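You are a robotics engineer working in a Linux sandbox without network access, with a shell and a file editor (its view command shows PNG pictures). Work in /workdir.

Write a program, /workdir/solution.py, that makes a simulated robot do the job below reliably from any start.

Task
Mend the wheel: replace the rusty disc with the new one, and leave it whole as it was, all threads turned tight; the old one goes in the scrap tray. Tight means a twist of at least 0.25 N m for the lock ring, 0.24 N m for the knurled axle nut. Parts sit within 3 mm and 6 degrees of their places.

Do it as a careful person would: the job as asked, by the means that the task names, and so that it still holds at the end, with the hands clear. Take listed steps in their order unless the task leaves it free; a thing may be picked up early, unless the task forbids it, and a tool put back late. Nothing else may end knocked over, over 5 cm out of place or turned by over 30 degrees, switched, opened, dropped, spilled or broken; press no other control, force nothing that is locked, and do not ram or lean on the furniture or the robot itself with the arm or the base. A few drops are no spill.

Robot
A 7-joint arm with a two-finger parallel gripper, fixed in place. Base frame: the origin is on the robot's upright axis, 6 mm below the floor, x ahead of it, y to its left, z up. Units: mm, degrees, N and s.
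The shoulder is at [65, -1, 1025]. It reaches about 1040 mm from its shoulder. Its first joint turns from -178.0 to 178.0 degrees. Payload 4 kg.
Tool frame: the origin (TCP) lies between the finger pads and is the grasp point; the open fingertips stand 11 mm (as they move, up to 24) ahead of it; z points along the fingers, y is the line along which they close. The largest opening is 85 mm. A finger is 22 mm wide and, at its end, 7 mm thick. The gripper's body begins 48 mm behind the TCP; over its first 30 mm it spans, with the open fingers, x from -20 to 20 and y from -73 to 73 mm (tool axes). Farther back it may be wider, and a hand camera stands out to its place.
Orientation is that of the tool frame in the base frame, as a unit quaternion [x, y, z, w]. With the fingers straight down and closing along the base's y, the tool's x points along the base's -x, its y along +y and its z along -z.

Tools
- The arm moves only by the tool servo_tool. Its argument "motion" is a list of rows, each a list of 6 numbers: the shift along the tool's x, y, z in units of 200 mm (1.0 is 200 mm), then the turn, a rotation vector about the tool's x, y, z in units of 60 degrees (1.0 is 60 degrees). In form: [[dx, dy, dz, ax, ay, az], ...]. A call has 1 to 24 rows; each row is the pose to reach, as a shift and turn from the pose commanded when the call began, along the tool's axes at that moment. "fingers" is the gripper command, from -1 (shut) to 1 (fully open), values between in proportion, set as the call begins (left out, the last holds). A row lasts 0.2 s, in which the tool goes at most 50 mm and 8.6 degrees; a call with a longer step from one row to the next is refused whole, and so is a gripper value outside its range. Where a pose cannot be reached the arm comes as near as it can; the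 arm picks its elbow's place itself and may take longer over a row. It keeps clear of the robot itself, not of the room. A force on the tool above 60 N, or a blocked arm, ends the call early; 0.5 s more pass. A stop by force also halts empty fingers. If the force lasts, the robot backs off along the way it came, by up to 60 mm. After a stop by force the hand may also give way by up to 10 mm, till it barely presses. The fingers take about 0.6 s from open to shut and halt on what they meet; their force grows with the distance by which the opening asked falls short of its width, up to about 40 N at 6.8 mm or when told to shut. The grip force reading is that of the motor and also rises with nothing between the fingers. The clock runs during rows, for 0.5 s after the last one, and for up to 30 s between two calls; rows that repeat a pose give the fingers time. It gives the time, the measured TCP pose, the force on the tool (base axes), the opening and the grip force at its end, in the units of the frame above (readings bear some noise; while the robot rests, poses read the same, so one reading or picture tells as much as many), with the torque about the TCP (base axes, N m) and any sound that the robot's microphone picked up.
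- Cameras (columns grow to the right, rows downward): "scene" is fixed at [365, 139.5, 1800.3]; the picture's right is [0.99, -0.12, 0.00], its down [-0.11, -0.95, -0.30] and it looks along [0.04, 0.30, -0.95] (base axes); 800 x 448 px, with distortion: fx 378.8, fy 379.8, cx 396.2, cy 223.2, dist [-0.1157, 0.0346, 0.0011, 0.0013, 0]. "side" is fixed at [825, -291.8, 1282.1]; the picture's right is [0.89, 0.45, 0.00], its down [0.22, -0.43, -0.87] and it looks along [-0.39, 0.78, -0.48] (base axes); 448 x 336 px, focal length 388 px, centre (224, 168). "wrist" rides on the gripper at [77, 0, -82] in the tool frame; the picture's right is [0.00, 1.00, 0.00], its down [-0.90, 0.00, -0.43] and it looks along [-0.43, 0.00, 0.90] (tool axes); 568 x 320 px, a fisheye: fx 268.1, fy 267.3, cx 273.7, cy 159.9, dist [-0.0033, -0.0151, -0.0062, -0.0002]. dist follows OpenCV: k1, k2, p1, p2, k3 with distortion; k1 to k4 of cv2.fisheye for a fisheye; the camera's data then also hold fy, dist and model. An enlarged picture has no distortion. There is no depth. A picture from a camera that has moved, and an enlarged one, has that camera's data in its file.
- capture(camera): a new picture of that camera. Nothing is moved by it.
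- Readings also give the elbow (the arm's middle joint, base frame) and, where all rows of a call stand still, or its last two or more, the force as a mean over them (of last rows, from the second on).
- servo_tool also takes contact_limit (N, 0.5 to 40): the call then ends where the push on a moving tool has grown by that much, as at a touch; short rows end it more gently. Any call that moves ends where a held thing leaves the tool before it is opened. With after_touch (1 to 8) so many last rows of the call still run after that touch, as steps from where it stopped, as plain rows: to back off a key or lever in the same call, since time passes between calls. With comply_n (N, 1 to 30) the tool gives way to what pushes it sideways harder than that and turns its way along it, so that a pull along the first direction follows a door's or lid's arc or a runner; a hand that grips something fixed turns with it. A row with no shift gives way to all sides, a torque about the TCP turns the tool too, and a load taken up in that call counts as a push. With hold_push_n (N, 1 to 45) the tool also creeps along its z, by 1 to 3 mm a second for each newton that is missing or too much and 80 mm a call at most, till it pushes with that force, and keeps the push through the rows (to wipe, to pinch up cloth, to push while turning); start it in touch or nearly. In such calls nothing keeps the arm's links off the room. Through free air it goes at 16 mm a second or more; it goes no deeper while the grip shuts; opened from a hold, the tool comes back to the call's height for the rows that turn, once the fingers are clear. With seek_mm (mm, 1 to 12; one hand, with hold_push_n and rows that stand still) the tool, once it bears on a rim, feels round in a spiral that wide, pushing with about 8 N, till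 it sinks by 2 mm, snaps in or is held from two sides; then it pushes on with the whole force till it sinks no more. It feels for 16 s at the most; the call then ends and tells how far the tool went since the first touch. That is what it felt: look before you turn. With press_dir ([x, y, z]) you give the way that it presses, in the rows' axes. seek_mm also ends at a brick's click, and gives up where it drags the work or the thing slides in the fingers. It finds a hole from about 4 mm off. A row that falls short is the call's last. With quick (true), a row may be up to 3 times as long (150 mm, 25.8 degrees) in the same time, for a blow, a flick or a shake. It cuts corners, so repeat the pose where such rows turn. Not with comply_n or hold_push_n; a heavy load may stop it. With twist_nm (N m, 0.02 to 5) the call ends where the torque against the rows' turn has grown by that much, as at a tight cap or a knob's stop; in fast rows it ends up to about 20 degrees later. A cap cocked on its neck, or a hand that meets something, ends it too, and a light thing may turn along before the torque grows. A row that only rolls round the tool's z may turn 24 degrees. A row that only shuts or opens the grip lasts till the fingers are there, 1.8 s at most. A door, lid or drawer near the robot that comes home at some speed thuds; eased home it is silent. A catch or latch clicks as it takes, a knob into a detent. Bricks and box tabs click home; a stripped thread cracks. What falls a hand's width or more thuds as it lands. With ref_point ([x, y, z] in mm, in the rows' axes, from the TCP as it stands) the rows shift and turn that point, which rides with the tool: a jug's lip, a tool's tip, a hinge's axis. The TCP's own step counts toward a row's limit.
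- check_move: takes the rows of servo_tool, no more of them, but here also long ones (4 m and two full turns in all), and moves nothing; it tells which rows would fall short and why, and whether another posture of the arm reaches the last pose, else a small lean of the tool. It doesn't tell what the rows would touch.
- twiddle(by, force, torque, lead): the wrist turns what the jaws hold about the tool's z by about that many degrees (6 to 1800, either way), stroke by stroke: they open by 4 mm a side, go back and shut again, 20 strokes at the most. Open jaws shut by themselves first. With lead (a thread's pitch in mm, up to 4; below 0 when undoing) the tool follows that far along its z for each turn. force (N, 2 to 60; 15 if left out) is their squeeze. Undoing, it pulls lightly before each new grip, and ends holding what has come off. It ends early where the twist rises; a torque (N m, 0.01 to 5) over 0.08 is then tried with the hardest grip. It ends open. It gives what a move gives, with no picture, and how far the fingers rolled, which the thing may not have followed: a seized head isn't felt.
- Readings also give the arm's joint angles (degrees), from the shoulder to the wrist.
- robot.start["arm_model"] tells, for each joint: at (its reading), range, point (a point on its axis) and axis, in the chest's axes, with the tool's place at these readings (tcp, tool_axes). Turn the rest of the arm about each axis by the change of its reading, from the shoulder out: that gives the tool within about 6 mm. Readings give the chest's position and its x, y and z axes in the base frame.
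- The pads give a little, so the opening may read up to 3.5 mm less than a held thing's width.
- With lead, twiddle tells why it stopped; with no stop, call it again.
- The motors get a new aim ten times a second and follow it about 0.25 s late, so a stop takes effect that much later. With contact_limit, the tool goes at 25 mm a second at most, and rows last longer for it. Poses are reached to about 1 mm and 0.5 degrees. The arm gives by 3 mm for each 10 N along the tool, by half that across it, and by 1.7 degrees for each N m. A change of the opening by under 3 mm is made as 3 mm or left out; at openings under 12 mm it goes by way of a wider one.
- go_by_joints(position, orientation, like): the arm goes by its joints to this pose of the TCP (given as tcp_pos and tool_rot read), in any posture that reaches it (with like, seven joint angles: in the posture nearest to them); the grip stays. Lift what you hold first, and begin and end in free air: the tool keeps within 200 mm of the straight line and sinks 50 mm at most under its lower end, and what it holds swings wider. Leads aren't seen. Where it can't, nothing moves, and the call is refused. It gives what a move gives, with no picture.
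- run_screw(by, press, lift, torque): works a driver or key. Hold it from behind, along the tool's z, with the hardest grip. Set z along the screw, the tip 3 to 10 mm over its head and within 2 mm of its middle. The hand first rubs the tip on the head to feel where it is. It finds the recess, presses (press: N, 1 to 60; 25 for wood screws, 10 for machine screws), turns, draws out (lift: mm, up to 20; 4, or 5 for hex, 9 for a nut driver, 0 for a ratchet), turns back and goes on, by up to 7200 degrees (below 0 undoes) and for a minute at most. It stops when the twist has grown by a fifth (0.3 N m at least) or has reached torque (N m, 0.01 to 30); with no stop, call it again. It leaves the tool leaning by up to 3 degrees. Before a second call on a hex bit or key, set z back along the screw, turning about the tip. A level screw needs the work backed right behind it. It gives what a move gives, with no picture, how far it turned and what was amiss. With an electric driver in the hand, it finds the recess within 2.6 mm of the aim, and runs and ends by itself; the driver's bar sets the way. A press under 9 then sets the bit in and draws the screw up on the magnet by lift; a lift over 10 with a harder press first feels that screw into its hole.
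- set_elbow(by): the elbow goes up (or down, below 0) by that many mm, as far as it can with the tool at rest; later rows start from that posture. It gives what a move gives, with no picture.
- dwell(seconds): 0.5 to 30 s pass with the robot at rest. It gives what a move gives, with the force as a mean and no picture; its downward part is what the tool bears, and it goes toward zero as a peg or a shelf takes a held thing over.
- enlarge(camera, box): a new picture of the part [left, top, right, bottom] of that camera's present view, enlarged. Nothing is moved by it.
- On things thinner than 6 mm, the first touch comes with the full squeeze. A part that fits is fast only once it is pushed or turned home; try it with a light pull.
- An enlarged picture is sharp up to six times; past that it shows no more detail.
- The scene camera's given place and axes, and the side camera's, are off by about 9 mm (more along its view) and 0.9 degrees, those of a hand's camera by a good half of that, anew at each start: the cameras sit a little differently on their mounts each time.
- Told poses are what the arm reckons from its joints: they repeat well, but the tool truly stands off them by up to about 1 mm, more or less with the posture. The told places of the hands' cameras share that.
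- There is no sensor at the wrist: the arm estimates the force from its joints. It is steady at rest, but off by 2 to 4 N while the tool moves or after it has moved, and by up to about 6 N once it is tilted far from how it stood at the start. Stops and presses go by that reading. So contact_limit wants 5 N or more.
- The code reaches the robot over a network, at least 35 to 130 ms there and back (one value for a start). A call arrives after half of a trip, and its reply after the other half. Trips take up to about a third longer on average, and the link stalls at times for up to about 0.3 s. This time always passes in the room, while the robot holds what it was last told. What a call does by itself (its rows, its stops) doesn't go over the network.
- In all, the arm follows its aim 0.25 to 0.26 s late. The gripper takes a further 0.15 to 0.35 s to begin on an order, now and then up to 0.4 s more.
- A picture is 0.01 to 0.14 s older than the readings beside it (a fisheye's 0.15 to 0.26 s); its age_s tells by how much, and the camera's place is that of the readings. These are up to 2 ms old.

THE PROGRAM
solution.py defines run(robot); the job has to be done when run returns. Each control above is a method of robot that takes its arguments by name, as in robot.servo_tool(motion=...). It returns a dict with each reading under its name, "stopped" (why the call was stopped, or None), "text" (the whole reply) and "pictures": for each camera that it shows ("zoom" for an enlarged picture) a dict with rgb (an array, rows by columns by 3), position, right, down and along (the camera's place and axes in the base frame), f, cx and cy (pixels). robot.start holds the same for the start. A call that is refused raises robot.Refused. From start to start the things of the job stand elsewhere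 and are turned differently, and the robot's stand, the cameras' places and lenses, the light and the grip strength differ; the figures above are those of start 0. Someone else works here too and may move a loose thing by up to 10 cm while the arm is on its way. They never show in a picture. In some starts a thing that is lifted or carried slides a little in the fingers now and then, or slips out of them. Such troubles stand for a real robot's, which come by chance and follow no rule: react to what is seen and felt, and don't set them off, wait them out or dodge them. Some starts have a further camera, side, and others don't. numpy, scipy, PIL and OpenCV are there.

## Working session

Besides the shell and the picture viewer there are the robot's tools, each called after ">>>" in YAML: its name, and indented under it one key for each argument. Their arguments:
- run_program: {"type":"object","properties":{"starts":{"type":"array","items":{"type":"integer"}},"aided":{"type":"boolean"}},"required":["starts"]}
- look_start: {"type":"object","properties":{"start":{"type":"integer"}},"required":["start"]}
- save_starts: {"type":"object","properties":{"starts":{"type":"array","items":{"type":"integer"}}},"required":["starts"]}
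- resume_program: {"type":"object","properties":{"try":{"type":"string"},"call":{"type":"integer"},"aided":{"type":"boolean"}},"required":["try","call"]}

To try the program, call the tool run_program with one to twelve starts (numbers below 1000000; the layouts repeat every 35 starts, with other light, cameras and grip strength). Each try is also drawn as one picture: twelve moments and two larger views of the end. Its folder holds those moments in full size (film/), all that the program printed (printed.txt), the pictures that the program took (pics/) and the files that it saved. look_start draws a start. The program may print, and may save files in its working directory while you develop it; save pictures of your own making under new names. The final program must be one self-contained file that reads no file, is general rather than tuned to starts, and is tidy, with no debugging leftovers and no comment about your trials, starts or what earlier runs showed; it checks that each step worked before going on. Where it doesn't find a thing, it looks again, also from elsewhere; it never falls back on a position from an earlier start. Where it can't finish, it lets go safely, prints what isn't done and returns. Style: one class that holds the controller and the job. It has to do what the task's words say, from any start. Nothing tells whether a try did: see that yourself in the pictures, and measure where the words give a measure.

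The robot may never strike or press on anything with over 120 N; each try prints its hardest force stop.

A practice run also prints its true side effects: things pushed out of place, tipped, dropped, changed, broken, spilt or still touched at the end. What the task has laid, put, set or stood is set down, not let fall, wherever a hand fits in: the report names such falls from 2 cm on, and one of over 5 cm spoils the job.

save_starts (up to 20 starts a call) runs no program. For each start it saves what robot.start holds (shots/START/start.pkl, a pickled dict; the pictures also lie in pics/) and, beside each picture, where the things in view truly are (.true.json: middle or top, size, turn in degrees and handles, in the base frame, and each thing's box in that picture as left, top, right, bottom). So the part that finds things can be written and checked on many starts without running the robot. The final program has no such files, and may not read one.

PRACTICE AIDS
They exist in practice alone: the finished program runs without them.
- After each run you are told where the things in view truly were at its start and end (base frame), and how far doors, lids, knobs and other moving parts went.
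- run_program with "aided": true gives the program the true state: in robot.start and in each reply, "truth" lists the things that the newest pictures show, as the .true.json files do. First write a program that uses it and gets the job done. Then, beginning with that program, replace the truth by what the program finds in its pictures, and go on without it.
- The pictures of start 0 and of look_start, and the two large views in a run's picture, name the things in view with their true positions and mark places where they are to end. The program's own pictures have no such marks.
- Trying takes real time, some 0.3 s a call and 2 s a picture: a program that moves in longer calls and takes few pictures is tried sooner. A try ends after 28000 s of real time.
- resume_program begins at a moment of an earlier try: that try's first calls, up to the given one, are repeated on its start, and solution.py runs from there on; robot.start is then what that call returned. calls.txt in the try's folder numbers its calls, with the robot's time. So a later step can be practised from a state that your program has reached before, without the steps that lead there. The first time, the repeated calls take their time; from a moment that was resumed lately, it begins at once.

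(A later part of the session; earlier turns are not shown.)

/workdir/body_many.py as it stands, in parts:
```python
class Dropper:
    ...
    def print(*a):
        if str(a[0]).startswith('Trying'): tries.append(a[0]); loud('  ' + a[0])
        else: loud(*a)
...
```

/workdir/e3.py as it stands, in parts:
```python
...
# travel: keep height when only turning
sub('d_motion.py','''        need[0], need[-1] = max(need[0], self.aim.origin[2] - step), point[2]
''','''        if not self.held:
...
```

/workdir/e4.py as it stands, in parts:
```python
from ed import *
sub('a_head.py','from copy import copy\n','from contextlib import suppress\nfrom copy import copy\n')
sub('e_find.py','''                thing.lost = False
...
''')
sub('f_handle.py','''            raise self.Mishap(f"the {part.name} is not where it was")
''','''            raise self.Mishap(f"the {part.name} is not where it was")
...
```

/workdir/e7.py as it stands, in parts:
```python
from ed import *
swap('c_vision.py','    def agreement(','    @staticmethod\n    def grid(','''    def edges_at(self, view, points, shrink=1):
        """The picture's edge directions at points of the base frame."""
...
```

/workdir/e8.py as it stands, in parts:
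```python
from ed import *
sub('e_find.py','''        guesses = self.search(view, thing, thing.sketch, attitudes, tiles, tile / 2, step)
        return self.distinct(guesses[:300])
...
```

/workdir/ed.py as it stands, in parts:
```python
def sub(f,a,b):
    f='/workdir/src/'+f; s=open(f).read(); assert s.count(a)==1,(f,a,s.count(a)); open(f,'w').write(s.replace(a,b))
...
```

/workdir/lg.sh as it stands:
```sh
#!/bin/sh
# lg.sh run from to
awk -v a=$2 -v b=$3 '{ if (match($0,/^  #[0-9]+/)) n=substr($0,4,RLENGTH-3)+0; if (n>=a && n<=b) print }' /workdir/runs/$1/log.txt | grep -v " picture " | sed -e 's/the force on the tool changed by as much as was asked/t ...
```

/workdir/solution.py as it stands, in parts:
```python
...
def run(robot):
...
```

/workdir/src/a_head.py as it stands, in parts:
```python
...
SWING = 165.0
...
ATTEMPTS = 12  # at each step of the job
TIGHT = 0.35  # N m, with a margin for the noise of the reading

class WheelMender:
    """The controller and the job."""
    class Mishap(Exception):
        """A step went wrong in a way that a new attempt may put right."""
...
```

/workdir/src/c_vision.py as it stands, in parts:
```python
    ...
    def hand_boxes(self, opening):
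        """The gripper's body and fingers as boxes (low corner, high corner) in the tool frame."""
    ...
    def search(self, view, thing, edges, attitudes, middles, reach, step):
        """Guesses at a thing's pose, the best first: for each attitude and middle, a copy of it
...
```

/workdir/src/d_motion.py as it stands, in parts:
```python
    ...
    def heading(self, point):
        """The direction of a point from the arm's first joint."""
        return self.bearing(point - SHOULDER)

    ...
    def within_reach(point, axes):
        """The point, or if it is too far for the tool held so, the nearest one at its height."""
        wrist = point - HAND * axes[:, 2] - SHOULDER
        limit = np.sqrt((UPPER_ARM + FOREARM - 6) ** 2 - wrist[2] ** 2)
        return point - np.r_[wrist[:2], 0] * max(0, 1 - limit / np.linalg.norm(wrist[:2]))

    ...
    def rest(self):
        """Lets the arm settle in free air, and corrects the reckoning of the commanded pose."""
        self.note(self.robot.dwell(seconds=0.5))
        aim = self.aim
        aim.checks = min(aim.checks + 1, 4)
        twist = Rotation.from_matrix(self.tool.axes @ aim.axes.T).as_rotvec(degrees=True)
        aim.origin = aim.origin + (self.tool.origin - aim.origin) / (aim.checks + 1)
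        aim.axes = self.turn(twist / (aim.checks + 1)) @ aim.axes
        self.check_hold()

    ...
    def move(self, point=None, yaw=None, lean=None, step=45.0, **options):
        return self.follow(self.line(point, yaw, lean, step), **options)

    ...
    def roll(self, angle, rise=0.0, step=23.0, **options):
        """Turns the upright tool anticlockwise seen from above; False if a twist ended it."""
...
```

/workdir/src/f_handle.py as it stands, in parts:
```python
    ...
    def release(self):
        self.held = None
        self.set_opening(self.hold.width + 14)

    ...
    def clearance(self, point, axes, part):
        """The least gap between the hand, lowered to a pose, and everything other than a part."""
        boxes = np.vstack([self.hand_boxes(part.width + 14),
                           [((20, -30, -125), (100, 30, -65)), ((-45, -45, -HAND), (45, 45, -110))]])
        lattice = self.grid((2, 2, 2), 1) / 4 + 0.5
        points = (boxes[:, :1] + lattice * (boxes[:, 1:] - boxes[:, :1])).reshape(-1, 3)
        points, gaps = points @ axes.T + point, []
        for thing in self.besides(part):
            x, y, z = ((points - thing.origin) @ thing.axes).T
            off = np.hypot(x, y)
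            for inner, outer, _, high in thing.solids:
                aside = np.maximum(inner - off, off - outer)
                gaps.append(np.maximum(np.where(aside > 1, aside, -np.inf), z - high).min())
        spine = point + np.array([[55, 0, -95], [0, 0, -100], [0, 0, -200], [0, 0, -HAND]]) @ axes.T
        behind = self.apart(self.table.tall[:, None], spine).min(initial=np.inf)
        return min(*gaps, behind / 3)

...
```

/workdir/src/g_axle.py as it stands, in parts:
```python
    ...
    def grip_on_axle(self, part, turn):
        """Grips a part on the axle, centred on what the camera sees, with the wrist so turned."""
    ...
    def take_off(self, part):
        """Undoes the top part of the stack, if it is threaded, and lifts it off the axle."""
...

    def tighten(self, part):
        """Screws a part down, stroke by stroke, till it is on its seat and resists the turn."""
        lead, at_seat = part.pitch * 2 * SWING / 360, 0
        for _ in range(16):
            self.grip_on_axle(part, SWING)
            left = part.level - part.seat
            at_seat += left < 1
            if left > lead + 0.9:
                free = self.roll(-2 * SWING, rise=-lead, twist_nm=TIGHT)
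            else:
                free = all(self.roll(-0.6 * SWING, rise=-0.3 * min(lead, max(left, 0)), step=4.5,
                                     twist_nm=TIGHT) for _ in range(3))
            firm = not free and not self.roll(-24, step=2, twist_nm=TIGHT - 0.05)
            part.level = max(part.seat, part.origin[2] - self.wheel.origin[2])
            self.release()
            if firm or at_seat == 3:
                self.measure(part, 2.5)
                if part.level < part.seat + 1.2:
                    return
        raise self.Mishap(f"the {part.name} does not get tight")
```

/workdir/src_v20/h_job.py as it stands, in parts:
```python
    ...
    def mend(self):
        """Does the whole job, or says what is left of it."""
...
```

>>> resume_program:
  try: "024_start37"
  call: 358
  aided: true

```text
start 37: the program ran to its end; ended at 746 s after 81 calls; force stops 0; side effects: hub ring is still touched; picture: runs/027_start37/film.png
truly, at the start (base frame, mm): rear scooter wheel middle [468.0, 485.0, 804.0], turned -54.0 degrees; new disc middle [220.0, 653.0, 739.0], turned -10.0 degrees; axle spacer middle [468.0, 485.0, 838.0], turned -54.0 degrees; lock ring middle [468.0, 485.0, 818.0], turned -54.0 degrees; knurled axle nut middle [468.0, 485.0, 857.0], turned 71.0 degrees; rusty disc middle [468.0, 485.0, 806.0], turned -54.0 degrees; scrap tray top [781.0, 201.0, 737.0], turned -42.0 degrees
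truly, at the end (base frame, mm): rear scooter wheel middle [468.0, 485.0, 804.0], turned -54.0 degrees; new disc middle [467.0, 485.0, 806.0], turned 6.0 degrees; axle spacer middle [518.0, 274.0, 745.0], turned -28.0 degrees; lock ring middle [468.0, 485.0, 818.0], turned -18.0 degrees; knurled axle nut middle [592.0, 308.0, 739.0], turned -29.0 degrees; rusty disc middle [781.0, 200.0, 743.0], turned -89.0 degrees; scrap tray top [781.0, 201.0, 737.0], turned -42.0 degrees; leaflet middle [735.0, 703.0, 866.0], turned -50.0 degrees; scrap tray middle [781.0, 201.0, 747.0], turned -42.0 degrees
lock ring 42.9 wheel -54.0
-10 -8/-6:0.74 -18/-10:0.77 -29/-10:0.40 -39/-10:0.24 -48/-10:0.70 -59/-10:0.44 -69/-10:0.17 -79/-10:0.78 wheel -54.0
[0.63, 0.36, 0.64, 0.52, 0.25, 0.27, 0.47, 0.56, 0.07, 0.16]
10 -71/-10:-0.40 -60/-3:-0.37 -50/8:-0.09 -40/18:0.00 -30/28:-0.07 -20/38:-0.02 -10/48:0.02 0/58:-0.04 wheel -54.0
[-0.07, -0.07, -0.08, -0.08, -0.1, -0.09, -0.07, -0.04, -0.09, -0.06]
[-0.05, -0.07, -0.04, -0.04, -0.1, -0.11, -0.06, -0.1, -0.1, -0.1]
-3 -2/57:-0.02 -6/54:0.02 -9/51:0.04 -12/48:0.01 -15/45:0.01 -18/42:0.00 -20/39:0.01 -24/36:0.07 -27/33:-0.03 -30/30:0.03 -33/27:0.05 -36/24:0.02 -39/21:-0.17 -42/18:-0.08 -45/15:-0.09 -47/12:0.06 -51/9:0.12 -54/6:0.06 -56/3:0.23 -59/1:0.19 -62/-1:0.41 -65/-4:0.43 -68/-6:0.72 -70/-8:0.81 -73/-9:0.86 -76/-10:0.68 -80/-10:0.67 -83/-10:0.65 -86/-10:0.51 -89/-10:0.24 -93/-10:0.10 -96/-10:-0.05 -98/-10:0.04 -101/-10:0.48 wheel -54.0
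```

>>> resume_program:
  try: "024_start37"
  call: 498
  aided: true

```text
start 37: the program ran to its end; ended at 996 s after 81 calls; force stops 0; side effects: hub nut is still touched; picture: runs/028_start37/film.png
truly, at the start (base frame, mm): rear scooter wheel middle [468.0, 485.0, 804.0], turned -54.0 degrees; new disc middle [220.0, 653.0, 739.0], turned -10.0 degrees; axle spacer middle [468.0, 485.0, 838.0], turned -54.0 degrees; lock ring middle [468.0, 485.0, 818.0], turned -54.0 degrees; knurled axle nut middle [468.0, 485.0, 857.0], turned 71.0 degrees; rusty disc middle [468.0, 485.0, 806.0], turned -54.0 degrees; scrap tray top [781.0, 201.0, 737.0], turned -42.0 degrees
truly, at the end (base frame, mm): rear scooter wheel middle [468.0, 485.0, 804.0], turned -54.0 degrees; new disc middle [467.0, 485.0, 806.0], turned 6.0 degrees; axle spacer middle [468.0, 485.0, 838.0], turned -58.0 degrees; lock ring middle [468.0, 485.0, 818.0], turned -8.0 degrees; knurled axle nut middle [468.0, 485.0, 856.0], turned 4.0 degrees; rusty disc middle [781.0, 200.0, 743.0], turned -89.0 degrees; scrap tray top [781.0, 201.0, 737.0], turned -42.0 degrees; leaflet middle [735.0, 703.0, 866.0], turned -50.0 degrees; scrap tray middle [781.0, 201.0, 747.0], turned -42.0 degrees
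knurled axle nut 46.4 wheel -54.0
-10 -9/-2:0.48 -19/-2:0.23 -29/-2:0.12 -38/-2:0.43 -49/-3:0.24 -59/-3:0.02 -68/-3:0.63 -79/-3:0.21 wheel -54.0
[-0.04, -0.05, -0.1, -0.16, -0.16, -0.18, -0.2, -0.17, -0.18, -0.16]
10 -70/-3:-0.13 -61/-3:-0.41 -50/6:-0.22 -40/16:0.04 -30/26:-0.05 -20/37:0.01 -10/46:0.02 0/57:-0.06 wheel -54.0
[-0.04, -0.04, 0.0, -0.06, -0.04, -0.03, -0.06, -0.06, -0.07, -0.08]
[-0.06, -0.07, -0.06, -0.06, -0.06, -0.06, -0.07, -0.07, -0.06, -0.07]
-3 -3/55:0.01 -5/52:0.09 -8/49:0.05 -11/46:0.01 -14/43:-0.03 -18/40:-0.01 -20/37:-0.05 -24/34:0.08 -27/31:0.07 -30/28:0.07 -32/25:-0.02 -35/22:0.01 -38/19:-0.02 -41/16:0.04 -45/13:0.09 -47/10:0.07 -50/8:0.20 -53/5:0.30 -56/3:0.40 -59/1:0.57 -62/0:0.62 -64/-2:0.76 -68/-2:0.58 -71/-2:0.50 -74/-2:0.42 -77/-2:0.33 -80/-3:0.29 -83/-3:0.01 -87/-3:-0.04 -89/-3:0.13 -92/-3:0.44 -94/-3:0.66 -97/-3:0.66 -101/-3:0.51 wheel -54.0
```

```bash
cd /workdir && python3 - <<'E'
import glob,re,numpy as np
for f in sorted(glob.glob('runs/01[7-9]*/log.txt')+glob.glob('runs/024*/log.txt')):
    t=open(f).read()
    if "'twist_n': 0.3}" not in t: continue
    out=f.split('/')[1]
    for n,e in (('lock ring','== depth spacer'),('axle nut','xxxx')):
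        s=t.split('== depth '+n)[-1].split("'twist_n': 0.3}")[0]
        R=[(float(a),float(b)) for a,b in re.findall(r'Tz (\S+) g \S+ (\S+)',s)]
        R=np.array(R); o=R[R[:,1]<5,0]; g=R[R[:,1]>5,0]
        out+='  open n%d %.2f±%.2f grip %.2f±%.2f F%.0f'%(len(o),o.mean(),o.std(),g.mean(),g.std(),np.median(R[R[:,1]>5,1]))
    print(out)
E
for r in runs/0*/; do g=$(grep "'fingers': -1.0" $r/log.txt 2>/dev/null | grep " g 3[012]\." | head -1 | awk '{print $(NF-2)}'); [ -n "$g" ] && echo "$g $(basename $r | cut -d_ -f2)"; done | sort -n | uniq | head -8 | tr '\n' ';'
```

```text
017_start1  open n13 0.13±0.06 grip 0.10±0.05 F40  open n22 0.15±0.09 grip 0.14±0.11 F41
017_start2  open n13 -0.09±0.05 grip -0.13±0.07 F37  open n22 -0.09±0.05 grip -0.08±0.10 F37
017_start5  open n13 0.03±0.06 grip -0.06±0.17 F42  open n22 -0.01±0.08 grip -0.04±0.11 F42
017_start7  open n13 0.08±0.08 grip 0.06±0.10 F41  open n10 0.08±0.09 grip 0.06±0.08 F40
017_start9  open n13 0.11±0.09 grip 0.01±0.11 F43  open n22 0.04±0.05 grip 0.02±0.07 F43
018_start13  open n13 0.14±0.05 grip 0.08±0.10 F37  open n22 0.15±0.04 grip 0.10±0.10 F37
018_start3  open n13 0.08±0.04 grip 0.05±0.15 F47  open n22 0.12±0.04 grip 0.10±0.08 F47
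018_start8  open n13 0.18±0.12 grip 0.12±0.18 F45  open n4 0.08±0.08 grip 0.14±0.14 F46
019_start10  open n10 -0.02±0.06 grip 0.00±0.07 F43  open n13 -0.04±0.05 grip -0.00±0.11 F43
019_start11  open n13 0.02±0.07 grip -0.03±0.15 F38  open n22 0.06±0.07 grip 0.01±0.13 F38
019_start12  open n13 -0.02±0.05 grip -0.03±0.05 F39  open n22 -0.01±0.05 grip -0.06±0.07 F40
019_start4  open n13 -0.03±0.05 grip -0.11±0.11 F47  open n22 -0.05±0.05 grip -0.07±0.08 F47
024_start16  open n13 0.01±0.09 grip -0.06±0.14 F40  open n22 -0.04±0.05 grip -0.06±0.08 F40
024_start36  open n13 0.05±0.03 grip 0.02±0.12 F38  open n22 -0.00±0.06 grip -0.03±0.08 F38
024_start37  open n13 0.04±0.05 grip -0.00±0.08 F48  open n22 -0.03±0.05 grip -0.03±0.06 F48
024_start40  open n13 0.06±0.05 grip -0.03±0.11 F43  open n22 0.09±0.08 grip 0.10±0.12 F43
024_start41  open n13 -0.13±0.05 grip -0.10±0.05 F50  open n22 -0.10±0.05 grip -0.10±0.06 F50
36.7 start2;36.8 start32;37.0 start13;37.1 start13;37.1 start29;37.6 start11;37.8 start11;37.9 start11;
```

```bash
cd /workdir && python3 - <<'E'
from ed import *
s=open('src/g_axle.py').read()
i=s.index('    def tighten(')
s=s[:i]+'''    def twists(self, count):
        """Turns the hand clockwise in small steps, and yields the twist felt after each."""
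        for _ in range(count):
            self.roll(-3)
            yield self.reading["wrist_torque"][2]

    def nip_up(self, part):
        """Gives a part on its seat the last twist; returns whether that made it tight."""
        self.roll(self.heading(self.wheel.origin) - self.aim.yaw)
        idle, felt = np.median(list(self.twists(9))), [0.0, 0.0]
        self.grip_on_axle(part, 0)
        for twist in self.twists(16 if part.level < part.seat + 2 else 0):
            felt.append(twist - idle)
            if min(felt[-2:]) > FIRM:
                break
        self.release()
        print("== nip", part.name, round(idle, 2), np.round(felt[2:], 2))
        return sorted(felt)[-2] > TIGHT

    def tighten(self, part):
        """Screws a part down, stroke by stroke, till it is tight on its seat."""
        lead = part.pitch * 2 * SWING / 360
        for _ in range(16):
            self.grip_on_axle(part, SWING)
            left = part.level - part.seat
            if left > lead + 0.9:
                free = self.roll(-2 * SWING, rise=-lead, twist_nm=TIGHT)
            else:
                free = all(self.roll(-0.6 * SWING, rise=-0.3 * min(lead, max(left, 0)), step=4.5,
                                     twist_nm=TIGHT) for _ in range(3))
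            part.level = max(part.seat, part.origin[2] - self.wheel.origin[2])
            self.release()
            if (left < 1 or not free) and self.nip_up(part):
                return
        self.take_off(part)
        raise self.Mishap(f"the {part.name} did not get tight")
'''
open('src/g_axle.py','w').write(s)
sub('a_head.py','TIGHT = 0.35  # N m, with a margin for the noise of the reading','''TIGHT = 0.35  # N m: what counts as tight, with a margin for the noise of the reading
FIRM = 0.5  # N m: where the last twist ends, unless the fingers slip first''')
E
./mk.sh body_drop.py
```

```text
(no output)
```

>>> run_program:
  starts: [42,43,44]
  aided: true

```text
start 42: the program ran to its end; ended at 1080 s after 645 calls; force stops 0; side effects: none; picture: runs/029_start42/film.png
truly, at the start (base frame, mm): rear scooter wheel middle [424.0, 406.0, 808.0], turned -47.0 degrees; new disc middle [202.0, 636.0, 742.0], turned 85.0 degrees; axle spacer middle [424.0, 406.0, 841.0], turned -47.0 degrees; lock ring middle [424.0, 406.0, 821.0], turned -47.0 degrees; knurled axle nut middle [424.0, 406.0, 861.0], turned 32.0 degrees; rusty disc middle [424.0, 406.0, 809.0], turned -47.0 degrees; scrap tray top [733.0, 219.0, 740.0], turned -37.0 degrees; scrap tray middle [733.0, 219.0, 750.0], turned -37.0 degrees
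truly, at the end (base frame, mm): rear scooter wheel middle [424.0, 405.0, 808.0], turned -47.0 degrees; new disc middle [424.0, 406.0, 809.0], turned 13.0 degrees; axle spacer middle [424.0, 405.0, 841.0], turned -48.0 degrees; lock ring middle [424.0, 405.0, 821.0], turned 29.0 degrees; knurled axle nut middle [424.0, 405.0, 860.0], turned 19.0 degrees; rusty disc middle [732.0, 216.0, 746.0], turned -77.0 degrees; scrap tray top [733.0, 219.0, 740.0], turned -37.0 degrees; leaflet middle [690.0, 594.0, 869.0], turned -38.0 degrees; scrap tray middle [733.0, 219.0, 750.0], turned -37.0 degrees
DROP ('axle nut', False) [([336.0, 437.0, 787.0], 21)] wheel [424. 406. 736.] #123
Trying again: the axle nut slipped out of the fingers. #123
Trying again: the axle nut is not where it was. #139
Trying again: the axle nut is not where it was. #160
Trying again: the fingers met something on their way to the axle nut. #183
DROP ('axle nut', True) [([346.0, 375.0, 792.0], 138)] wheel [424. 406. 736.] #474
Trying again: the axle nut slipped out of the fingers. #474
The wheel is mended. #642

start 43: the program ran to its end; ended at 1169 s after 677 calls; force stops 0; side effects: none; picture: runs/029_start43/film.png
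truly, at the start (base frame, mm): rear scooter wheel middle [506.0, 481.0, 820.0], turned -27.0 degrees; new disc middle [210.0, 646.0, 755.0], turned 49.0 degrees; axle spacer middle [506.0, 481.0, 854.0], turned -27.0 degrees; lock ring middle [506.0, 481.0, 834.0], turned -27.0 degrees; knurled axle nut middle [506.0, 481.0, 875.0], turned 114.0 degrees; rusty disc middle [506.0, 481.0, 822.0], turned -27.0 degrees; scrap tray top [724.0, 232.0, 753.0], turned -20.0 degrees
truly, at the end (base frame, mm): rear scooter wheel middle [506.0, 481.0, 820.0], turned -27.0 degrees; new disc middle [506.0, 481.0, 822.0], turned -28.0 degrees; axle spacer middle [506.0, 481.0, 854.0], turned -152.0 degrees; lock ring middle [506.0, 481.0, 834.0], turned 95.0 degrees; knurled axle nut middle [506.0, 481.0, 872.0], turned -41.0 degrees; rusty disc middle [725.0, 232.0, 759.0], turned 26.0 degrees; scrap tray top [724.0, 232.0, 753.0], turned -20.0 degrees; leaflet middle [657.0, 745.0, 882.0], turned -39.0 degrees; scrap tray middle [724.0, 232.0, 763.0], turned -20.0 degrees
DROP ('axle nut', False) [([521.0, 389.0, 807.0], 31)] wheel [506. 481. 749.] #122
Trying again: the axle nut slipped out of the fingers. #122
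Trying again: the fingers met something on their way to the axle nut. #141
Trying again: the fingers met something on their way to the axle nut. #155
Trying again: the axle nut slipped out of the fingers. #172
DROP ('spacer', False) [([415.0, 496.0, 807.0], 42)] wheel [506. 481. 749.] #229
Trying again: the spacer slipped out of the fingers. #229
DROP ('lock ring', False) [([507.0, 481.0, 841.0], 16)] wheel [506. 481. 749.] #304
Trying again: the lock ring slipped out of the fingers. #304
DROP ('rusty disc', False) [([625.0, 345.0, 800.0], 16)] wheel [506. 481. 749.] #352
Trying again: the rusty disc slipped out of the fingers. #352
Trying again: the spacer slipped out of the fingers. #515
Trying again: the spacer is not where it was. #525
The wheel is mended. #674

start 44: the program ran to its end; ended at 997 s after 593 calls; force stops 0; side effects: none; picture: runs/029_start44/film.png
truly, at the start (base frame, mm): rear scooter wheel middle [500.0, 396.0, 813.0], turned -65.0 degrees; new disc middle [421.0, 696.0, 748.0], turned 122.0 degrees; axle spacer middle [500.0, 396.0, 847.0], turned -65.0 degrees; lock ring middle [500.0, 396.0, 827.0], turned -64.0 degrees; knurled axle nut middle [500.0, 396.0, 866.0], turned 161.0 degrees; rusty disc middle [500.0, 396.0, 815.0], turned -65.0 degrees; scrap tray top [782.0, 73.0, 746.0], turned -56.0 degrees
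truly, at the end (base frame, mm): rear scooter wheel middle [500.0, 397.0, 813.0], turned -65.0 degrees; new disc middle [501.0, 397.0, 815.0], turned 55.0 degrees; axle spacer middle [500.0, 397.0, 847.0], turned 28.0 degrees; lock ring middle [500.0, 397.0, 827.0], turned 0.0 degrees; knurled axle nut middle [500.0, 397.0, 865.0], turned 166.0 degrees; rusty disc middle [783.0, 73.0, 752.0], turned -69.0 degrees; scrap tray top [782.0, 73.0, 746.0], turned -56.0 degrees; leaflet middle [874.0, 435.0, 874.0], turned -51.0 degrees
DROP ('spacer', False) [([493.0, 355.0, 823.0], 180)] wheel [500. 397. 741.] #151
Trying again: the spacer slipped out of the fingers. #151
DROP ('rusty disc', False) [([500.0, 396.0, 815.0], 0)] wheel [500. 397. 741.] #249
Trying again: the rusty disc slipped out of the fingers. #249
DROP ('new disc', False) [([421.0, 696.0, 748.0], 0)] wheel [500. 397. 741.] #324
Trying again: the new disc slipped out of the fingers. #324
The wheel is mended. #590
```

```bash
cd /workdir && grep -h "== nip" runs/029_*/log.txt; grep -h "truth leaflet" runs/029_*/log.txt; ./lg.sh 029_start42 123 200 | grep -v "^ #" | cut -c1-150 | head -50
```

```text
== nip lock ring -0.06 [0.25 0.42 0.36 0.09 0.48 0.66 0.73]
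== nip axle nut -0.02 [0.36 0.49 0.43 0.34 0.28 0.5  0.19 0.16 0.47 0.64 0.68]
== nip lock ring 0.15 [0.15 0.37 0.44 0.53 0.66]
== nip axle nut 0.17 [0.29 0.45 0.42 0.34 0.2  0.13 0.02 0.13 0.31 0.47 0.43 0.4  0.33 0.36 0.33 0.26]
== nip lock ring 0.05 [0.28 0.43 0.5  0.58 0.61]
== nip axle nut 0.0 [0.49 0.42 0.3  0.32 0.18 0.15 0.15 0.38 0.48 0.68 0.48 0.43 0.32 0.25 0.18 0.33]
DROP ('axle nut', False) [([336.0, 437.0, 787.0], 21)] wheel [424. 406. 736.]
Trying again: the axle nut slipped out of the fingers.
== likely [(0.59, array([333., 438., 794.])), (0.49, array([361., 431., 761.])), (0.42, array([541., 593., 756.])), (0.37, array([397., 493., 809.])),
== fit axle nut 0.89 [335.67 437.25 788.4 ] 20.5 0
== pose 126.3 [342.04 435.32 807.5 ] -17 -15
== fit axle nut 0.78 [335.51 437.14 787.9 ] 25.0 210
== fit axle nut 0.0 [335.51 437.14 787.9 ] 25.0 0
Trying again: the axle nut is not where it was.
== likely [(0.73, array([337., 436., 793.])), (0.5, array([531., 636., 734.])), (0.45, array([702., 639., 746.])), (0.43, array([374., 370., 849.])), 
== fit axle nut 0.71 [336.35 439.86 781.29] 14.7 210
== pose 204.2 [342.12 438.06 800.63] 157 15
== fit axle nut 0.85 [335.71 436.97 787.36] 20.6 210
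== pose 159.3 [342.11 435.03 806.47] -17 -15
== fit axle nut 0.77 [335.46 437.05 788.55] 24.9 210
== fit axle nut 0.51 [335.26 437.4 788.34] 50.7 162
Trying again: the axle nut is not where it was.
== likely [(0.7, array([337., 436., 793.])), (0.49, array([523., 625., 746.])), (0.45, array([720., 653., 736.])), (0.43, array([361., 455., 793.])), 
== fit axle nut 0.72 [336.4 439.66 782.31] 15.2 210
== pose 210.3 [337.3 440.76 802.38] 187 0
== fit axle nut 0.83 [335.82 437.14 787.69] 20.4 210
== pose 161.6 [341.09 435.57 807.06] 163 25
== fit axle nut 0.8 [335.76 436.73 787.82] 20.4 210
== fit axle nut 0.83 [335.65 436.8 787.73] 20.5 0
 | stopped in row 5: touch
Trying again: the fingers met something on their way to the axle nut.
== pose 179.1 [336.29 435.7 809.91] -46 0
== fit axle nut 0.78 [335.77 437.03 787.68] 20.9 210
== fit axle nut 0.76 [336.06 436.72 787.67] 20.0 210
 truth knurled axle nut [335.0, 437.0, 798.0] 171.0 21
 truth knurled axle nut [335.0, 437.0, 850.0] 171.0 21
== pose 1.2 [217.31 486. 767.07] 11 17
 truth knurled axle nut [223.0, 488.0, 825.0] -134.0 10
```

```bash
cd /workdir && cp -r src src_v29 && cat > final.sh <<'E'
#!/bin/sh
cd /workdir && (cat src/[a-y]_*.py | grep -v '^ *print("== '; printf '\n\ndef run(robot):\n    WheelMender(robot).mend()\n') > solution.py
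python3 - <<'P'
import ast,re
s=open('/workdir/solution.py').read(); t=ast.parse(s); L=s.split('\n')
for i,l in enumerate(L,1):
    if len(l)>100 or l!=l.rstrip(): print(i,len(l),l)
    if l.startswith('    # ----') and (L[i-2] or L[i] or not L[i-3]): print('blank',i)
    if l.startswith('    def ') and L[i-2].strip() and not L[i-2].strip().startswith('@'): print('blank',i)
names=[n.name for n in ast.walk(t) if isinstance(n,ast.FunctionDef)]+[x.id for n in t.body if isinstance(n,ast.Assign) for x in ast.walk(n.targets[0]) if isinstance(x,ast.Name)]
for n in names:
    if len(re.findall(r'\b'+n+r'\b',s))<2: print('unused',n)
for f in ast.walk(t):
    if isinstance(f,ast.FunctionDef):
        st={x.id for x in ast.walk(f) if isinstance(x,ast.Name) and isinstance(x.ctx,ast.Store)}|{a.arg for a in f.args.args}
        ld={x.id for x in ast.walk(f) if isinstance(x,ast.Name) and isinstance(x.ctx,ast.Load)}
        if st-ld-{'_'}: print('unused in',f.name,st-ld-{'_'})
print(len(L),'lines')
P
E
chmod +x final.sh; ./final.sh
```

```text
361 101         prior = np.r_[10, 10, 10, sway, sway, 5, np.repeat([5, 1] if calibrate else [1e-4, 1e-4], 3),
blank 434
583 102         self.move(self.within_reach(np.r_[aim.origin[:2], max(aim.origin[2], floor + 220)], aim.axes))
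791 106         for heading in [self.heading(guess.origin) for guess in guesses[:1]] + [45, 0, -45, 90, -90, 135]:
920 101                            [((20, -30, -125), (100, 30, -65)), ((-45, -45, -HAND), (45, 45, -110))]])
unused run
unused __init__
1298 lines
```

```bash
cd /workdir && python3 - <<'E'
from ed import *
sub('c_vision.py','''        prior = np.r_[10, 10, 10, sway, sway, 5, np.repeat([5, 1] if calibrate else [1e-4, 1e-4], 3),
                      np.full(3 * len(views), 0.25 if calibrate else 1e-3)] ** -2.0
''','''        mount_play, view_play = ([5, 1], 0.25) if calibrate else ([1e-4, 1e-4], 1e-3)
        prior = np.r_[10, 10, 10, sway, sway, 5, np.repeat(mount_play, 3),
                      np.full(3 * len(views), view_play)] ** -2.0
''')
s=open('src/d_motion.py').read(); open('src/d_motion.py','w').write('\n'+s)
sub('d_motion.py','''        aim = self.aim
        self.move(self.within_reach(np.r_[aim.origin[:2], max(aim.origin[2], floor + 220)], aim.axes))
''','''        x, y, z = self.aim.origin
        self.move(self.within_reach(np.array([x, y, max(z, floor + 220)]), self.aim.axes))
''')
sub('e_find.py','''        for heading in [self.heading(guess.origin) for guess in guesses[:1]] + [45, 0, -45, 90, -90, 135]:
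''','''        likeliest = [self.heading(guess.origin) for guess in guesses[:1]]
        for heading in likeliest + [45, 0, -45, 90, -90, 135]:
''')
sub('f_handle.py','''        boxes = np.vstack([self.hand_boxes(part.width + 14),
                           [((20, -30, -125), (100, 30, -65)), ((-45, -45, -HAND), (45, 45, -110))]])
''','''        camera, wrist = ((20, -30, -125), (100, 30, -65)), ((-45, -45, -HAND), (45, 45, -110))
        boxes = np.vstack([self.hand_boxes(part.width + 14), [camera, wrist]])
''')
E
./final.sh; ./mk.sh body.py
```

```text
unused run
unused __init__
1301 lines
```

>>> run_program:
  starts: [45,46,47,48,49,50,51,52,53,54,55,56]
  aided: true

```text
start 45: the program ran to its end; ended at 769 s after 494 calls; force stops 0; side effects: none; picture: runs/030_start45/film.png
truly, at the start (base frame, mm): rear scooter wheel middle [567.0, 287.0, 809.0], turned -74.0 degrees; new disc middle [435.0, 556.0, 744.0], turned 129.0 degrees; axle spacer middle [567.0, 287.0, 843.0], turned -74.0 degrees; lock ring middle [567.0, 287.0, 823.0], turned -74.0 degrees; knurled axle nut middle [567.0, 287.0, 862.0], turned -94.0 degrees; rusty disc middle [567.0, 287.0, 811.0], turned -74.0 degrees; scrap tray top [760.0, -36.0, 742.0], turned -73.0 degrees
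truly, at the end (base frame, mm): rear scooter wheel middle [567.0, 287.0, 809.0], turned -74.0 degrees; new disc middle [567.0, 287.0, 811.0], turned 46.0 degrees; axle spacer middle [566.0, 287.0, 843.0], turned -76.0 degrees; lock ring middle [567.0, 287.0, 823.0], turned -14.0 degrees; knurled axle nut middle [567.0, 287.0, 861.0], turned -88.0 degrees; rusty disc middle [760.0, -37.0, 748.0], turned -106.0 degrees; scrap tray top [760.0, -36.0, 742.0], turned -73.0 degrees; leaflet middle [895.0, 411.0, 870.0], turned -60.0 degrees; scrap tray middle [760.0, -36.0, 752.0], turned -73.0 degrees
The wheel is mended. #491

start 46: the program ran to its end; ended at 781 s after 494 calls; force stops 0; side effects: none; picture: runs/030_start46/film.png
truly, at the start (base frame, mm): rear scooter wheel middle [427.0, 445.0, 804.0], turned -61.0 degrees; new disc middle [217.0, 688.0, 738.0], turned 98.0 degrees; axle spacer middle [427.0, 445.0, 837.0], turned -61.0 degrees; lock ring middle [427.0, 445.0, 817.0], turned -61.0 degrees; knurled axle nut middle [427.0, 445.0, 856.0], turned 122.0 degrees; rusty disc middle [427.0, 445.0, 805.0], turned -61.0 degrees; scrap tray top [678.0, 195.0, 736.0], turned -75.0 degrees
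truly, at the end (base frame, mm): rear scooter wheel middle [426.0, 445.0, 804.0], turned -61.0 degrees; new disc middle [426.0, 445.0, 805.0], turned -1.0 degrees; axle spacer middle [426.0, 445.0, 837.0], turned -65.0 degrees; lock ring middle [426.0, 445.0, 817.0], turned 11.0 degrees; knurled axle nut middle [426.0, 445.0, 856.0], turned 130.0 degrees; rusty disc middle [678.0, 195.0, 742.0], turned -94.0 degrees; scrap tray top [678.0, 195.0, 736.0], turned -75.0 degrees; leaflet middle [688.0, 674.0, 865.0], turned -52.0 degrees; scrap tray middle [678.0, 195.0, 746.0], turned -75.0 degrees
The wheel is mended. #491

start 47: the program ran to its end; ended at 784 s after 471 calls; force stops 0; side effects: none; picture: runs/030_start47/film.png
truly, at the start (base frame, mm): rear scooter wheel middle [402.0, 522.0, 814.0], turned -30.0 degrees; new disc middle [185.0, 701.0, 749.0], turned -149.0 degrees; axle spacer middle [402.0, 522.0, 848.0], turned -30.0 degrees; lock ring middle [402.0, 522.0, 828.0], turned -179.0 degrees; knurled axle nut middle [402.0, 522.0, 869.0], turned -160.0 degrees; rusty disc middle [402.0, 522.0, 816.0], turned -30.0 degrees; scrap tray top [667.0, 347.0, 747.0], turned -27.0 degrees
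truly, at the end (base frame, mm): rear scooter wheel middle [402.0, 522.0, 814.0], turned -30.0 degrees; new disc middle [402.0, 522.0, 816.0], turned 150.0 degrees; axle spacer middle [401.0, 522.0, 848.0], turned 88.0 degrees; lock ring middle [402.0, 522.0, 828.0], turned -68.0 degrees; knurled axle nut middle [402.0, 522.0, 866.0], turned -131.0 degrees; rusty disc middle [669.0, 347.0, 753.0], turned -57.0 degrees; scrap tray top [667.0, 347.0, 747.0], turned -27.0 degrees; leaflet middle [603.0, 759.0, 875.0], turned -35.0 degrees; scrap tray middle [667.0, 347.0, 757.0], turned -27.0 degrees
The wheel is mended. #468

start 48: the program ran to its end; ended at 933 s after 589 calls; force stops 0; side effects: none; picture: runs/030_start48/film.png
truly, at the start (base frame, mm): rear scooter wheel middle [576.0, 373.0, 810.0], turned -42.0 degrees; new disc middle [271.0, 636.0, 745.0], turned 98.0 degrees; axle spacer middle [576.0, 373.0, 844.0], turned -42.0 degrees; lock ring middle [576.0, 373.0, 824.0], turned -42.0 degrees; knurled axle nut middle [576.0, 373.0, 865.0], turned -173.0 degrees; rusty disc middle [576.0, 373.0, 812.0], turned -42.0 degrees; scrap tray top [733.0, 80.0, 743.0], turned -66.0 degrees
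truly, at the end (base frame, mm): rear scooter wheel middle [575.0, 372.0, 810.0], turned -42.0 degrees; new disc middle [576.0, 372.0, 812.0], turned 19.0 degrees; axle spacer middle [576.0, 372.0, 844.0], turned -44.0 degrees; lock ring middle [575.0, 372.0, 824.0], turned -21.0 degrees; knurled axle nut middle [575.0, 372.0, 862.0], turned 73.0 degrees; rusty disc middle [735.0, 81.0, 749.0], turned -70.0 degrees; scrap tray top [733.0, 80.0, 743.0], turned -66.0 degrees; leaflet middle [897.0, 525.0, 872.0], turned -60.0 degrees; scrap tray middle [733.0, 80.0, 753.0], turned -66.0 degrees
Trying again: the axle nut is not where it was. #458
The wheel is mended. #586

start 49: the program ran to its end; ended at 825 s after 521 calls; force stops 0; side effects: none; picture: runs/030_start49/film.png
truly, at the start (base frame, mm): rear scooter wheel middle [529.0, 388.0, 817.0], turned -48.0 degrees; new disc middle [317.0, 596.0, 752.0], turned 69.0 degrees; axle spacer middle [529.0, 388.0, 851.0], turned -48.0 degrees; lock ring middle [529.0, 388.0, 831.0], turned -48.0 degrees; knurled axle nut middle [529.0, 388.0, 871.0], turned 37.0 degrees; rusty disc middle [529.0, 388.0, 819.0], turned -48.0 degrees; scrap tray top [720.0, 184.0, 750.0], turned -50.0 degrees; scrap tray middle [720.0, 184.0, 760.0], turned -50.0 degrees
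truly, at the end (base frame, mm): rear scooter wheel middle [529.0, 388.0, 817.0], turned -48.0 degrees; new disc middle [529.0, 387.0, 819.0], turned 12.0 degrees; axle spacer middle [528.0, 387.0, 851.0], turned -50.0 degrees; lock ring middle [529.0, 388.0, 831.0], turned 21.0 degrees; knurled axle nut middle [529.0, 388.0, 869.0], turned 41.0 degrees; rusty disc middle [720.0, 184.0, 756.0], turned -72.0 degrees; scrap tray top [720.0, 184.0, 750.0], turned -50.0 degrees; scrap tray middle [720.0, 184.0, 760.0], turned -50.0 degrees; leaflet middle [825.0, 590.0, 878.0], turned -40.0 degrees
The wheel is mended. #518

start 50: the program ran to its end; ended at 845 s after 515 calls; force stops 0; side effects: none; picture: runs/030_start50/film.png
truly, at the start (base frame, mm): rear scooter wheel middle [527.0, 323.0, 818.0], turned -52.0 degrees; new disc middle [280.0, 611.0, 752.0], turned 76.0 degrees; axle spacer middle [527.0, 323.0, 851.0], turned -52.0 degrees; lock ring middle [527.0, 323.0, 832.0], turned -170.0 degrees; knurled axle nut middle [527.0, 323.0, 873.0], turned -98.0 degrees; rusty disc middle [527.0, 323.0, 819.0], turned -52.0 degrees; scrap tray top [679.0, 4.0, 750.0], turned -48.0 degrees; scrap tray middle [679.0, 4.0, 760.0], turned -48.0 degrees
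truly, at the end (base frame, mm): rear scooter wheel middle [527.0, 323.0, 818.0], turned -52.0 degrees; new disc middle [527.0, 323.0, 819.0], turned 9.0 degrees; axle spacer middle [527.0, 322.0, 851.0], turned -54.0 degrees; lock ring middle [527.0, 323.0, 831.0], turned -72.0 degrees; knurled axle nut middle [527.0, 323.0, 870.0], turned 114.0 degrees; rusty disc middle [678.0, 4.0, 756.0], turned -87.0 degrees; scrap tray top [679.0, 4.0, 750.0], turned -48.0 degrees; leaflet middle [818.0, 456.0, 879.0], turned -50.0 degrees; scrap tray middle [679.0, 4.0, 760.0], turned -48.0 degrees
Trying again: the rusty disc slipped out of the fingers. #203
Trying again: the axle nut slipped out of the fingers. #396
The wheel is mended. #512

start 51: the program ran to its end; ended at 817 s after 502 calls; force stops 0; side effects: none; picture: runs/030_start51/film.png
truly, at the start (base frame, mm): rear scooter wheel middle [653.0, 197.0, 815.0], turned -80.0 degrees; new disc middle [499.0, 489.0, 750.0], turned 33.0 degrees; axle spacer middle [653.0, 197.0, 849.0], turned -80.0 degrees; lock ring middle [653.0, 197.0, 829.0], turned -80.0 degrees; knurled axle nut middle [653.0, 197.0, 870.0], turned -159.0 degrees; rusty disc middle [653.0, 197.0, 817.0], turned -80.0 degrees; scrap tray top [700.0, -131.0, 748.0], turned -92.0 degrees
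truly, at the end (base frame, mm): rear scooter wheel middle [653.0, 197.0, 815.0], turned -80.0 degrees; new disc middle [653.0, 197.0, 817.0], turned -19.0 degrees; axle spacer middle [653.0, 197.0, 849.0], turned -80.0 degrees; lock ring middle [653.0, 197.0, 829.0], turned -63.0 degrees; knurled axle nut middle [653.0, 197.0, 867.0], turned -121.0 degrees; rusty disc middle [701.0, -132.0, 754.0], turned -110.0 degrees; scrap tray top [700.0, -131.0, 748.0], turned -92.0 degrees; leaflet middle [949.0, 229.0, 877.0], turned -73.0 degrees; scrap tray middle [700.0, -131.0, 758.0], turned -92.0 degrees
The wheel is mended. #499

start 52: the program ran to its end; ended at 798 s after 497 calls; force stops 0; side effects: none; picture: runs/030_start52/film.png
truly, at the start (base frame, mm): rear scooter wheel middle [562.0, 244.0, 820.0], turned -59.0 degrees; new disc middle [363.0, 502.0, 755.0], turned -161.0 degrees; axle spacer middle [562.0, 244.0, 854.0], turned -59.0 degrees; lock ring middle [562.0, 244.0, 834.0], turned -59.0 degrees; knurled axle nut middle [562.0, 244.0, 872.0], turned -59.0 degrees; rusty disc middle [562.0, 244.0, 822.0], turned -59.0 degrees; scrap tray top [722.0, -36.0, 753.0], turned -80.0 degrees
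truly, at the end (base frame, mm): rear scooter wheel middle [562.0, 244.0, 820.0], turned -59.0 degrees; new disc middle [562.0, 244.0, 822.0], turned 121.0 degrees; axle spacer middle [561.0, 243.0, 854.0], turned -62.0 degrees; lock ring middle [562.0, 244.0, 834.0], turned 104.0 degrees; knurled axle nut middle [562.0, 244.0, 872.0], turned -103.0 degrees; rusty disc middle [724.0, -35.0, 759.0], turned -89.0 degrees; scrap tray top [722.0, -36.0, 753.0], turned -80.0 degrees; leaflet middle [877.0, 355.0, 881.0], turned -65.0 degrees; scrap tray middle [722.0, -36.0, 763.0], turned -80.0 degrees
The wheel is mended. #494

start 53: the program ran to its end; ended at 728 s after 469 calls; force stops 0; side effects: none; picture: runs/030_start53/film.png
truly, at the start (base frame, mm): rear scooter wheel middle [471.0, 301.0, 807.0], turned -85.0 degrees; new disc middle [266.0, 646.0, 742.0], turned -25.0 degrees; axle spacer middle [471.0, 301.0, 841.0], turned -85.0 degrees; lock ring middle [471.0, 301.0, 821.0], turned 109.0 degrees; knurled axle nut middle [471.0, 301.0, 862.0], turned 161.0 degrees; rusty disc middle [471.0, 301.0, 809.0], turned -86.0 degrees; scrap tray top [665.0, -11.0, 740.0], turned -52.0 degrees
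truly, at the end (base frame, mm): rear scooter wheel middle [471.0, 301.0, 807.0], turned -85.0 degrees; new disc middle [471.0, 301.0, 809.0], turned -85.0 degrees; axle spacer middle [470.0, 301.0, 841.0], turned -85.0 degrees; lock ring middle [471.0, 301.0, 821.0], turned -156.0 degrees; knurled axle nut middle [471.0, 301.0, 859.0], turned -159.0 degrees; rusty disc middle [666.0, -10.0, 746.0], turned -123.0 degrees; scrap tray top [665.0, -11.0, 740.0], turned -52.0 degrees; leaflet middle [731.0, 535.0, 868.0], turned -66.0 degrees; scrap tray middle [665.0, -11.0, 750.0], turned -52.0 degrees
The wheel is mended. #466

start 54: the program ran to its end; ended at 840 s after 520 calls; force stops 0; side effects: none; picture: runs/030_start54/film.png
truly, at the start (base frame, mm): rear scooter wheel middle [518.0, 347.0, 806.0], turned -38.0 degrees; new disc middle [291.0, 601.0, 741.0], turned 21.0 degrees; axle spacer middle [518.0, 347.0, 840.0], turned -38.0 degrees; lock ring middle [518.0, 347.0, 820.0], turned -38.0 degrees; knurled axle nut middle [518.0, 347.0, 859.0], turned -92.0 degrees; rusty disc middle [518.0, 347.0, 808.0], turned -38.0 degrees; scrap tray top [660.0, 29.0, 739.0], turned -50.0 degrees; scrap tray middle [660.0, 29.0, 749.0], turned -50.0 degrees
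truly, at the end (base frame, mm): rear scooter wheel middle [518.0, 347.0, 806.0], turned -38.0 degrees; new disc middle [518.0, 347.0, 808.0], turned -38.0 degrees; axle spacer middle [517.0, 347.0, 840.0], turned -41.0 degrees; lock ring middle [518.0, 347.0, 820.0], turned 157.0 degrees; knurled axle nut middle [518.0, 347.0, 858.0], turned -93.0 degrees; rusty disc middle [660.0, 29.0, 745.0], turned -72.0 degrees; scrap tray top [660.0, 29.0, 739.0], turned -50.0 degrees; leaflet middle [862.0, 538.0, 867.0], turned -48.0 degrees; scrap tray middle [660.0, 29.0, 749.0], turned -50.0 degrees
The wheel is mended. #517

start 55: the program ran to its end; ended at 804 s after 509 calls; force stops 0; side effects: none; picture: runs/030_start55/film.png
truly, at the start (base frame, mm): rear scooter wheel middle [415.0, 472.0, 817.0], turned -46.0 degrees; new disc middle [231.0, 727.0, 752.0], turned 141.0 degrees; axle spacer middle [415.0, 472.0, 851.0], turned -46.0 degrees; lock ring middle [415.0, 472.0, 831.0], turned 30.0 degrees; knurled axle nut middle [415.0, 472.0, 869.0], turned -46.0 degrees; rusty disc middle [415.0, 472.0, 819.0], turned -49.0 degrees; scrap tray top [677.0, 246.0, 750.0], turned -55.0 degrees; scrap tray middle [677.0, 246.0, 760.0], turned -55.0 degrees
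truly, at the end (base frame, mm): rear scooter wheel middle [415.0, 472.0, 817.0], turned -46.0 degrees; new disc middle [415.0, 472.0, 819.0], turned 75.0 degrees; axle spacer middle [415.0, 472.0, 851.0], turned -47.0 degrees; lock ring middle [415.0, 472.0, 831.0], turned -84.0 degrees; knurled axle nut middle [415.0, 472.0, 869.0], turned -77.0 degrees; rusty disc middle [679.0, 247.0, 756.0], turned -80.0 degrees; scrap tray top [677.0, 246.0, 750.0], turned -55.0 degrees; leaflet middle [709.0, 728.0, 878.0], turned -37.0 degrees; scrap tray middle [677.0, 246.0, 760.0], turned -55.0 degrees
The wheel is mended. #506

start 56: the program ran to its end; ended at 814 s after 490 calls; force stops 0; side effects: none; picture: runs/030_start56/film.png
truly, at the start (base frame, mm): rear scooter wheel middle [485.0, 527.0, 820.0], turned -49.0 degrees; new disc middle [177.0, 634.0, 755.0], turned -86.0 degrees; axle spacer middle [485.0, 527.0, 854.0], turned -49.0 degrees; lock ring middle [485.0, 527.0, 834.0], turned -49.0 degrees; knurled axle nut middle [485.0, 527.0, 875.0], turned 93.0 degrees; rusty disc middle [485.0, 527.0, 822.0], turned -49.0 degrees; scrap tray top [637.0, 252.0, 753.0], turned -60.0 degrees; scrap tray middle [637.0, 252.0, 763.0], turned -60.0 degrees
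truly, at the end (base frame, mm): rear scooter wheel middle [485.0, 527.0, 820.0], turned -49.0 degrees; new disc middle [485.0, 527.0, 822.0], turned -108.0 degrees; axle spacer middle [485.0, 527.0, 854.0], turned -48.0 degrees; lock ring middle [485.0, 527.0, 834.0], turned 11.0 degrees; knurled axle nut middle [485.0, 527.0, 872.0], turned 103.0 degrees; rusty disc middle [639.0, 252.0, 759.0], turned -76.0 degrees; scrap tray top [637.0, 252.0, 753.0], turned -60.0 degrees; leaflet middle [745.0, 718.0, 882.0], turned -38.0 degrees; scrap tray middle [637.0, 252.0, 763.0], turned -60.0 degrees
Trying again: the new disc is not where it was. #237
The wheel is mended. #487
```

```bash
cd /workdir && cat > nip.py <<'E'
import glob,re,sys,numpy as np
for f in sorted(glob.glob(f'runs/{sys.argv[1]}_*/log.txt')):
    t=open(f).read(); out=f.split('/')[1]
    for n,v in re.findall(r'== nip ([a-z ]+) \S+ \[(.*?)\]',t):
        v=sorted(map(float,v.split())); out+=f'  {n[5:]} n{len(v)} {v[-2:]}'
    F=np.array([eval(x) for x in re.findall(r' F (\[.*?\])',t)])
    print(out,' maxF %.0f'%np.linalg.norm(F,axis=1).max(), 'cal',re.search(r'== cal (\d\.\d\d)',t).group(1))
E
python3 nip.py 030
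```

```text
030_start45  ring n6 [0.57, 0.63]  nut n11 [0.56, 0.6]  maxF 5 cal 0.91
030_start46  ring n4 [0.59, 0.81]  nut n16 [0.64, 0.8]  maxF 8 cal 0.91
030_start47  ring n4 [0.52, 0.91]  nut n4 [0.55, 0.69]  maxF 7 cal 0.93
030_start48  ring n0 []  ring n0 []  ring n16 [0.25, 0.28]  ring n2 [0.59, 0.64]  nut n16 [0.48, 0.56]  maxF 7 cal 0.93
030_start49  ring n16 [0.13, 0.24]  ring n8 [0.8, 0.81]  nut n2 [0.53, 0.59]  maxF 6 cal 0.92
030_start50  ring n7 [0.52, 0.75]  nut n6 [0.65, 0.75]  maxF 7 cal 0.91
030_start51  ring n8 [0.52, 0.55]  nut n0 []  nut n8 [0.59, 0.77]  maxF 8 cal 0.92
030_start52  ring n6 [0.8, 0.92]  nut n5 [0.6, 0.64]  maxF 8 cal 0.90
030_start53  ring n5 [0.55, 0.61]  nut n7 [0.56, 0.68]  maxF 8 cal 0.92
030_start54  ring n2 [0.64, 0.65]  nut n0 []  nut n16 [0.56, 0.57]  maxF 7 cal 0.92
030_start55  ring n7 [0.52, 0.88]  nut n15 [0.72, 0.8]  maxF 7 cal 0.92
030_start56  ring n6 [0.71, 0.75]  nut n4 [0.62, 0.63]  maxF 7 cal 0.91
```

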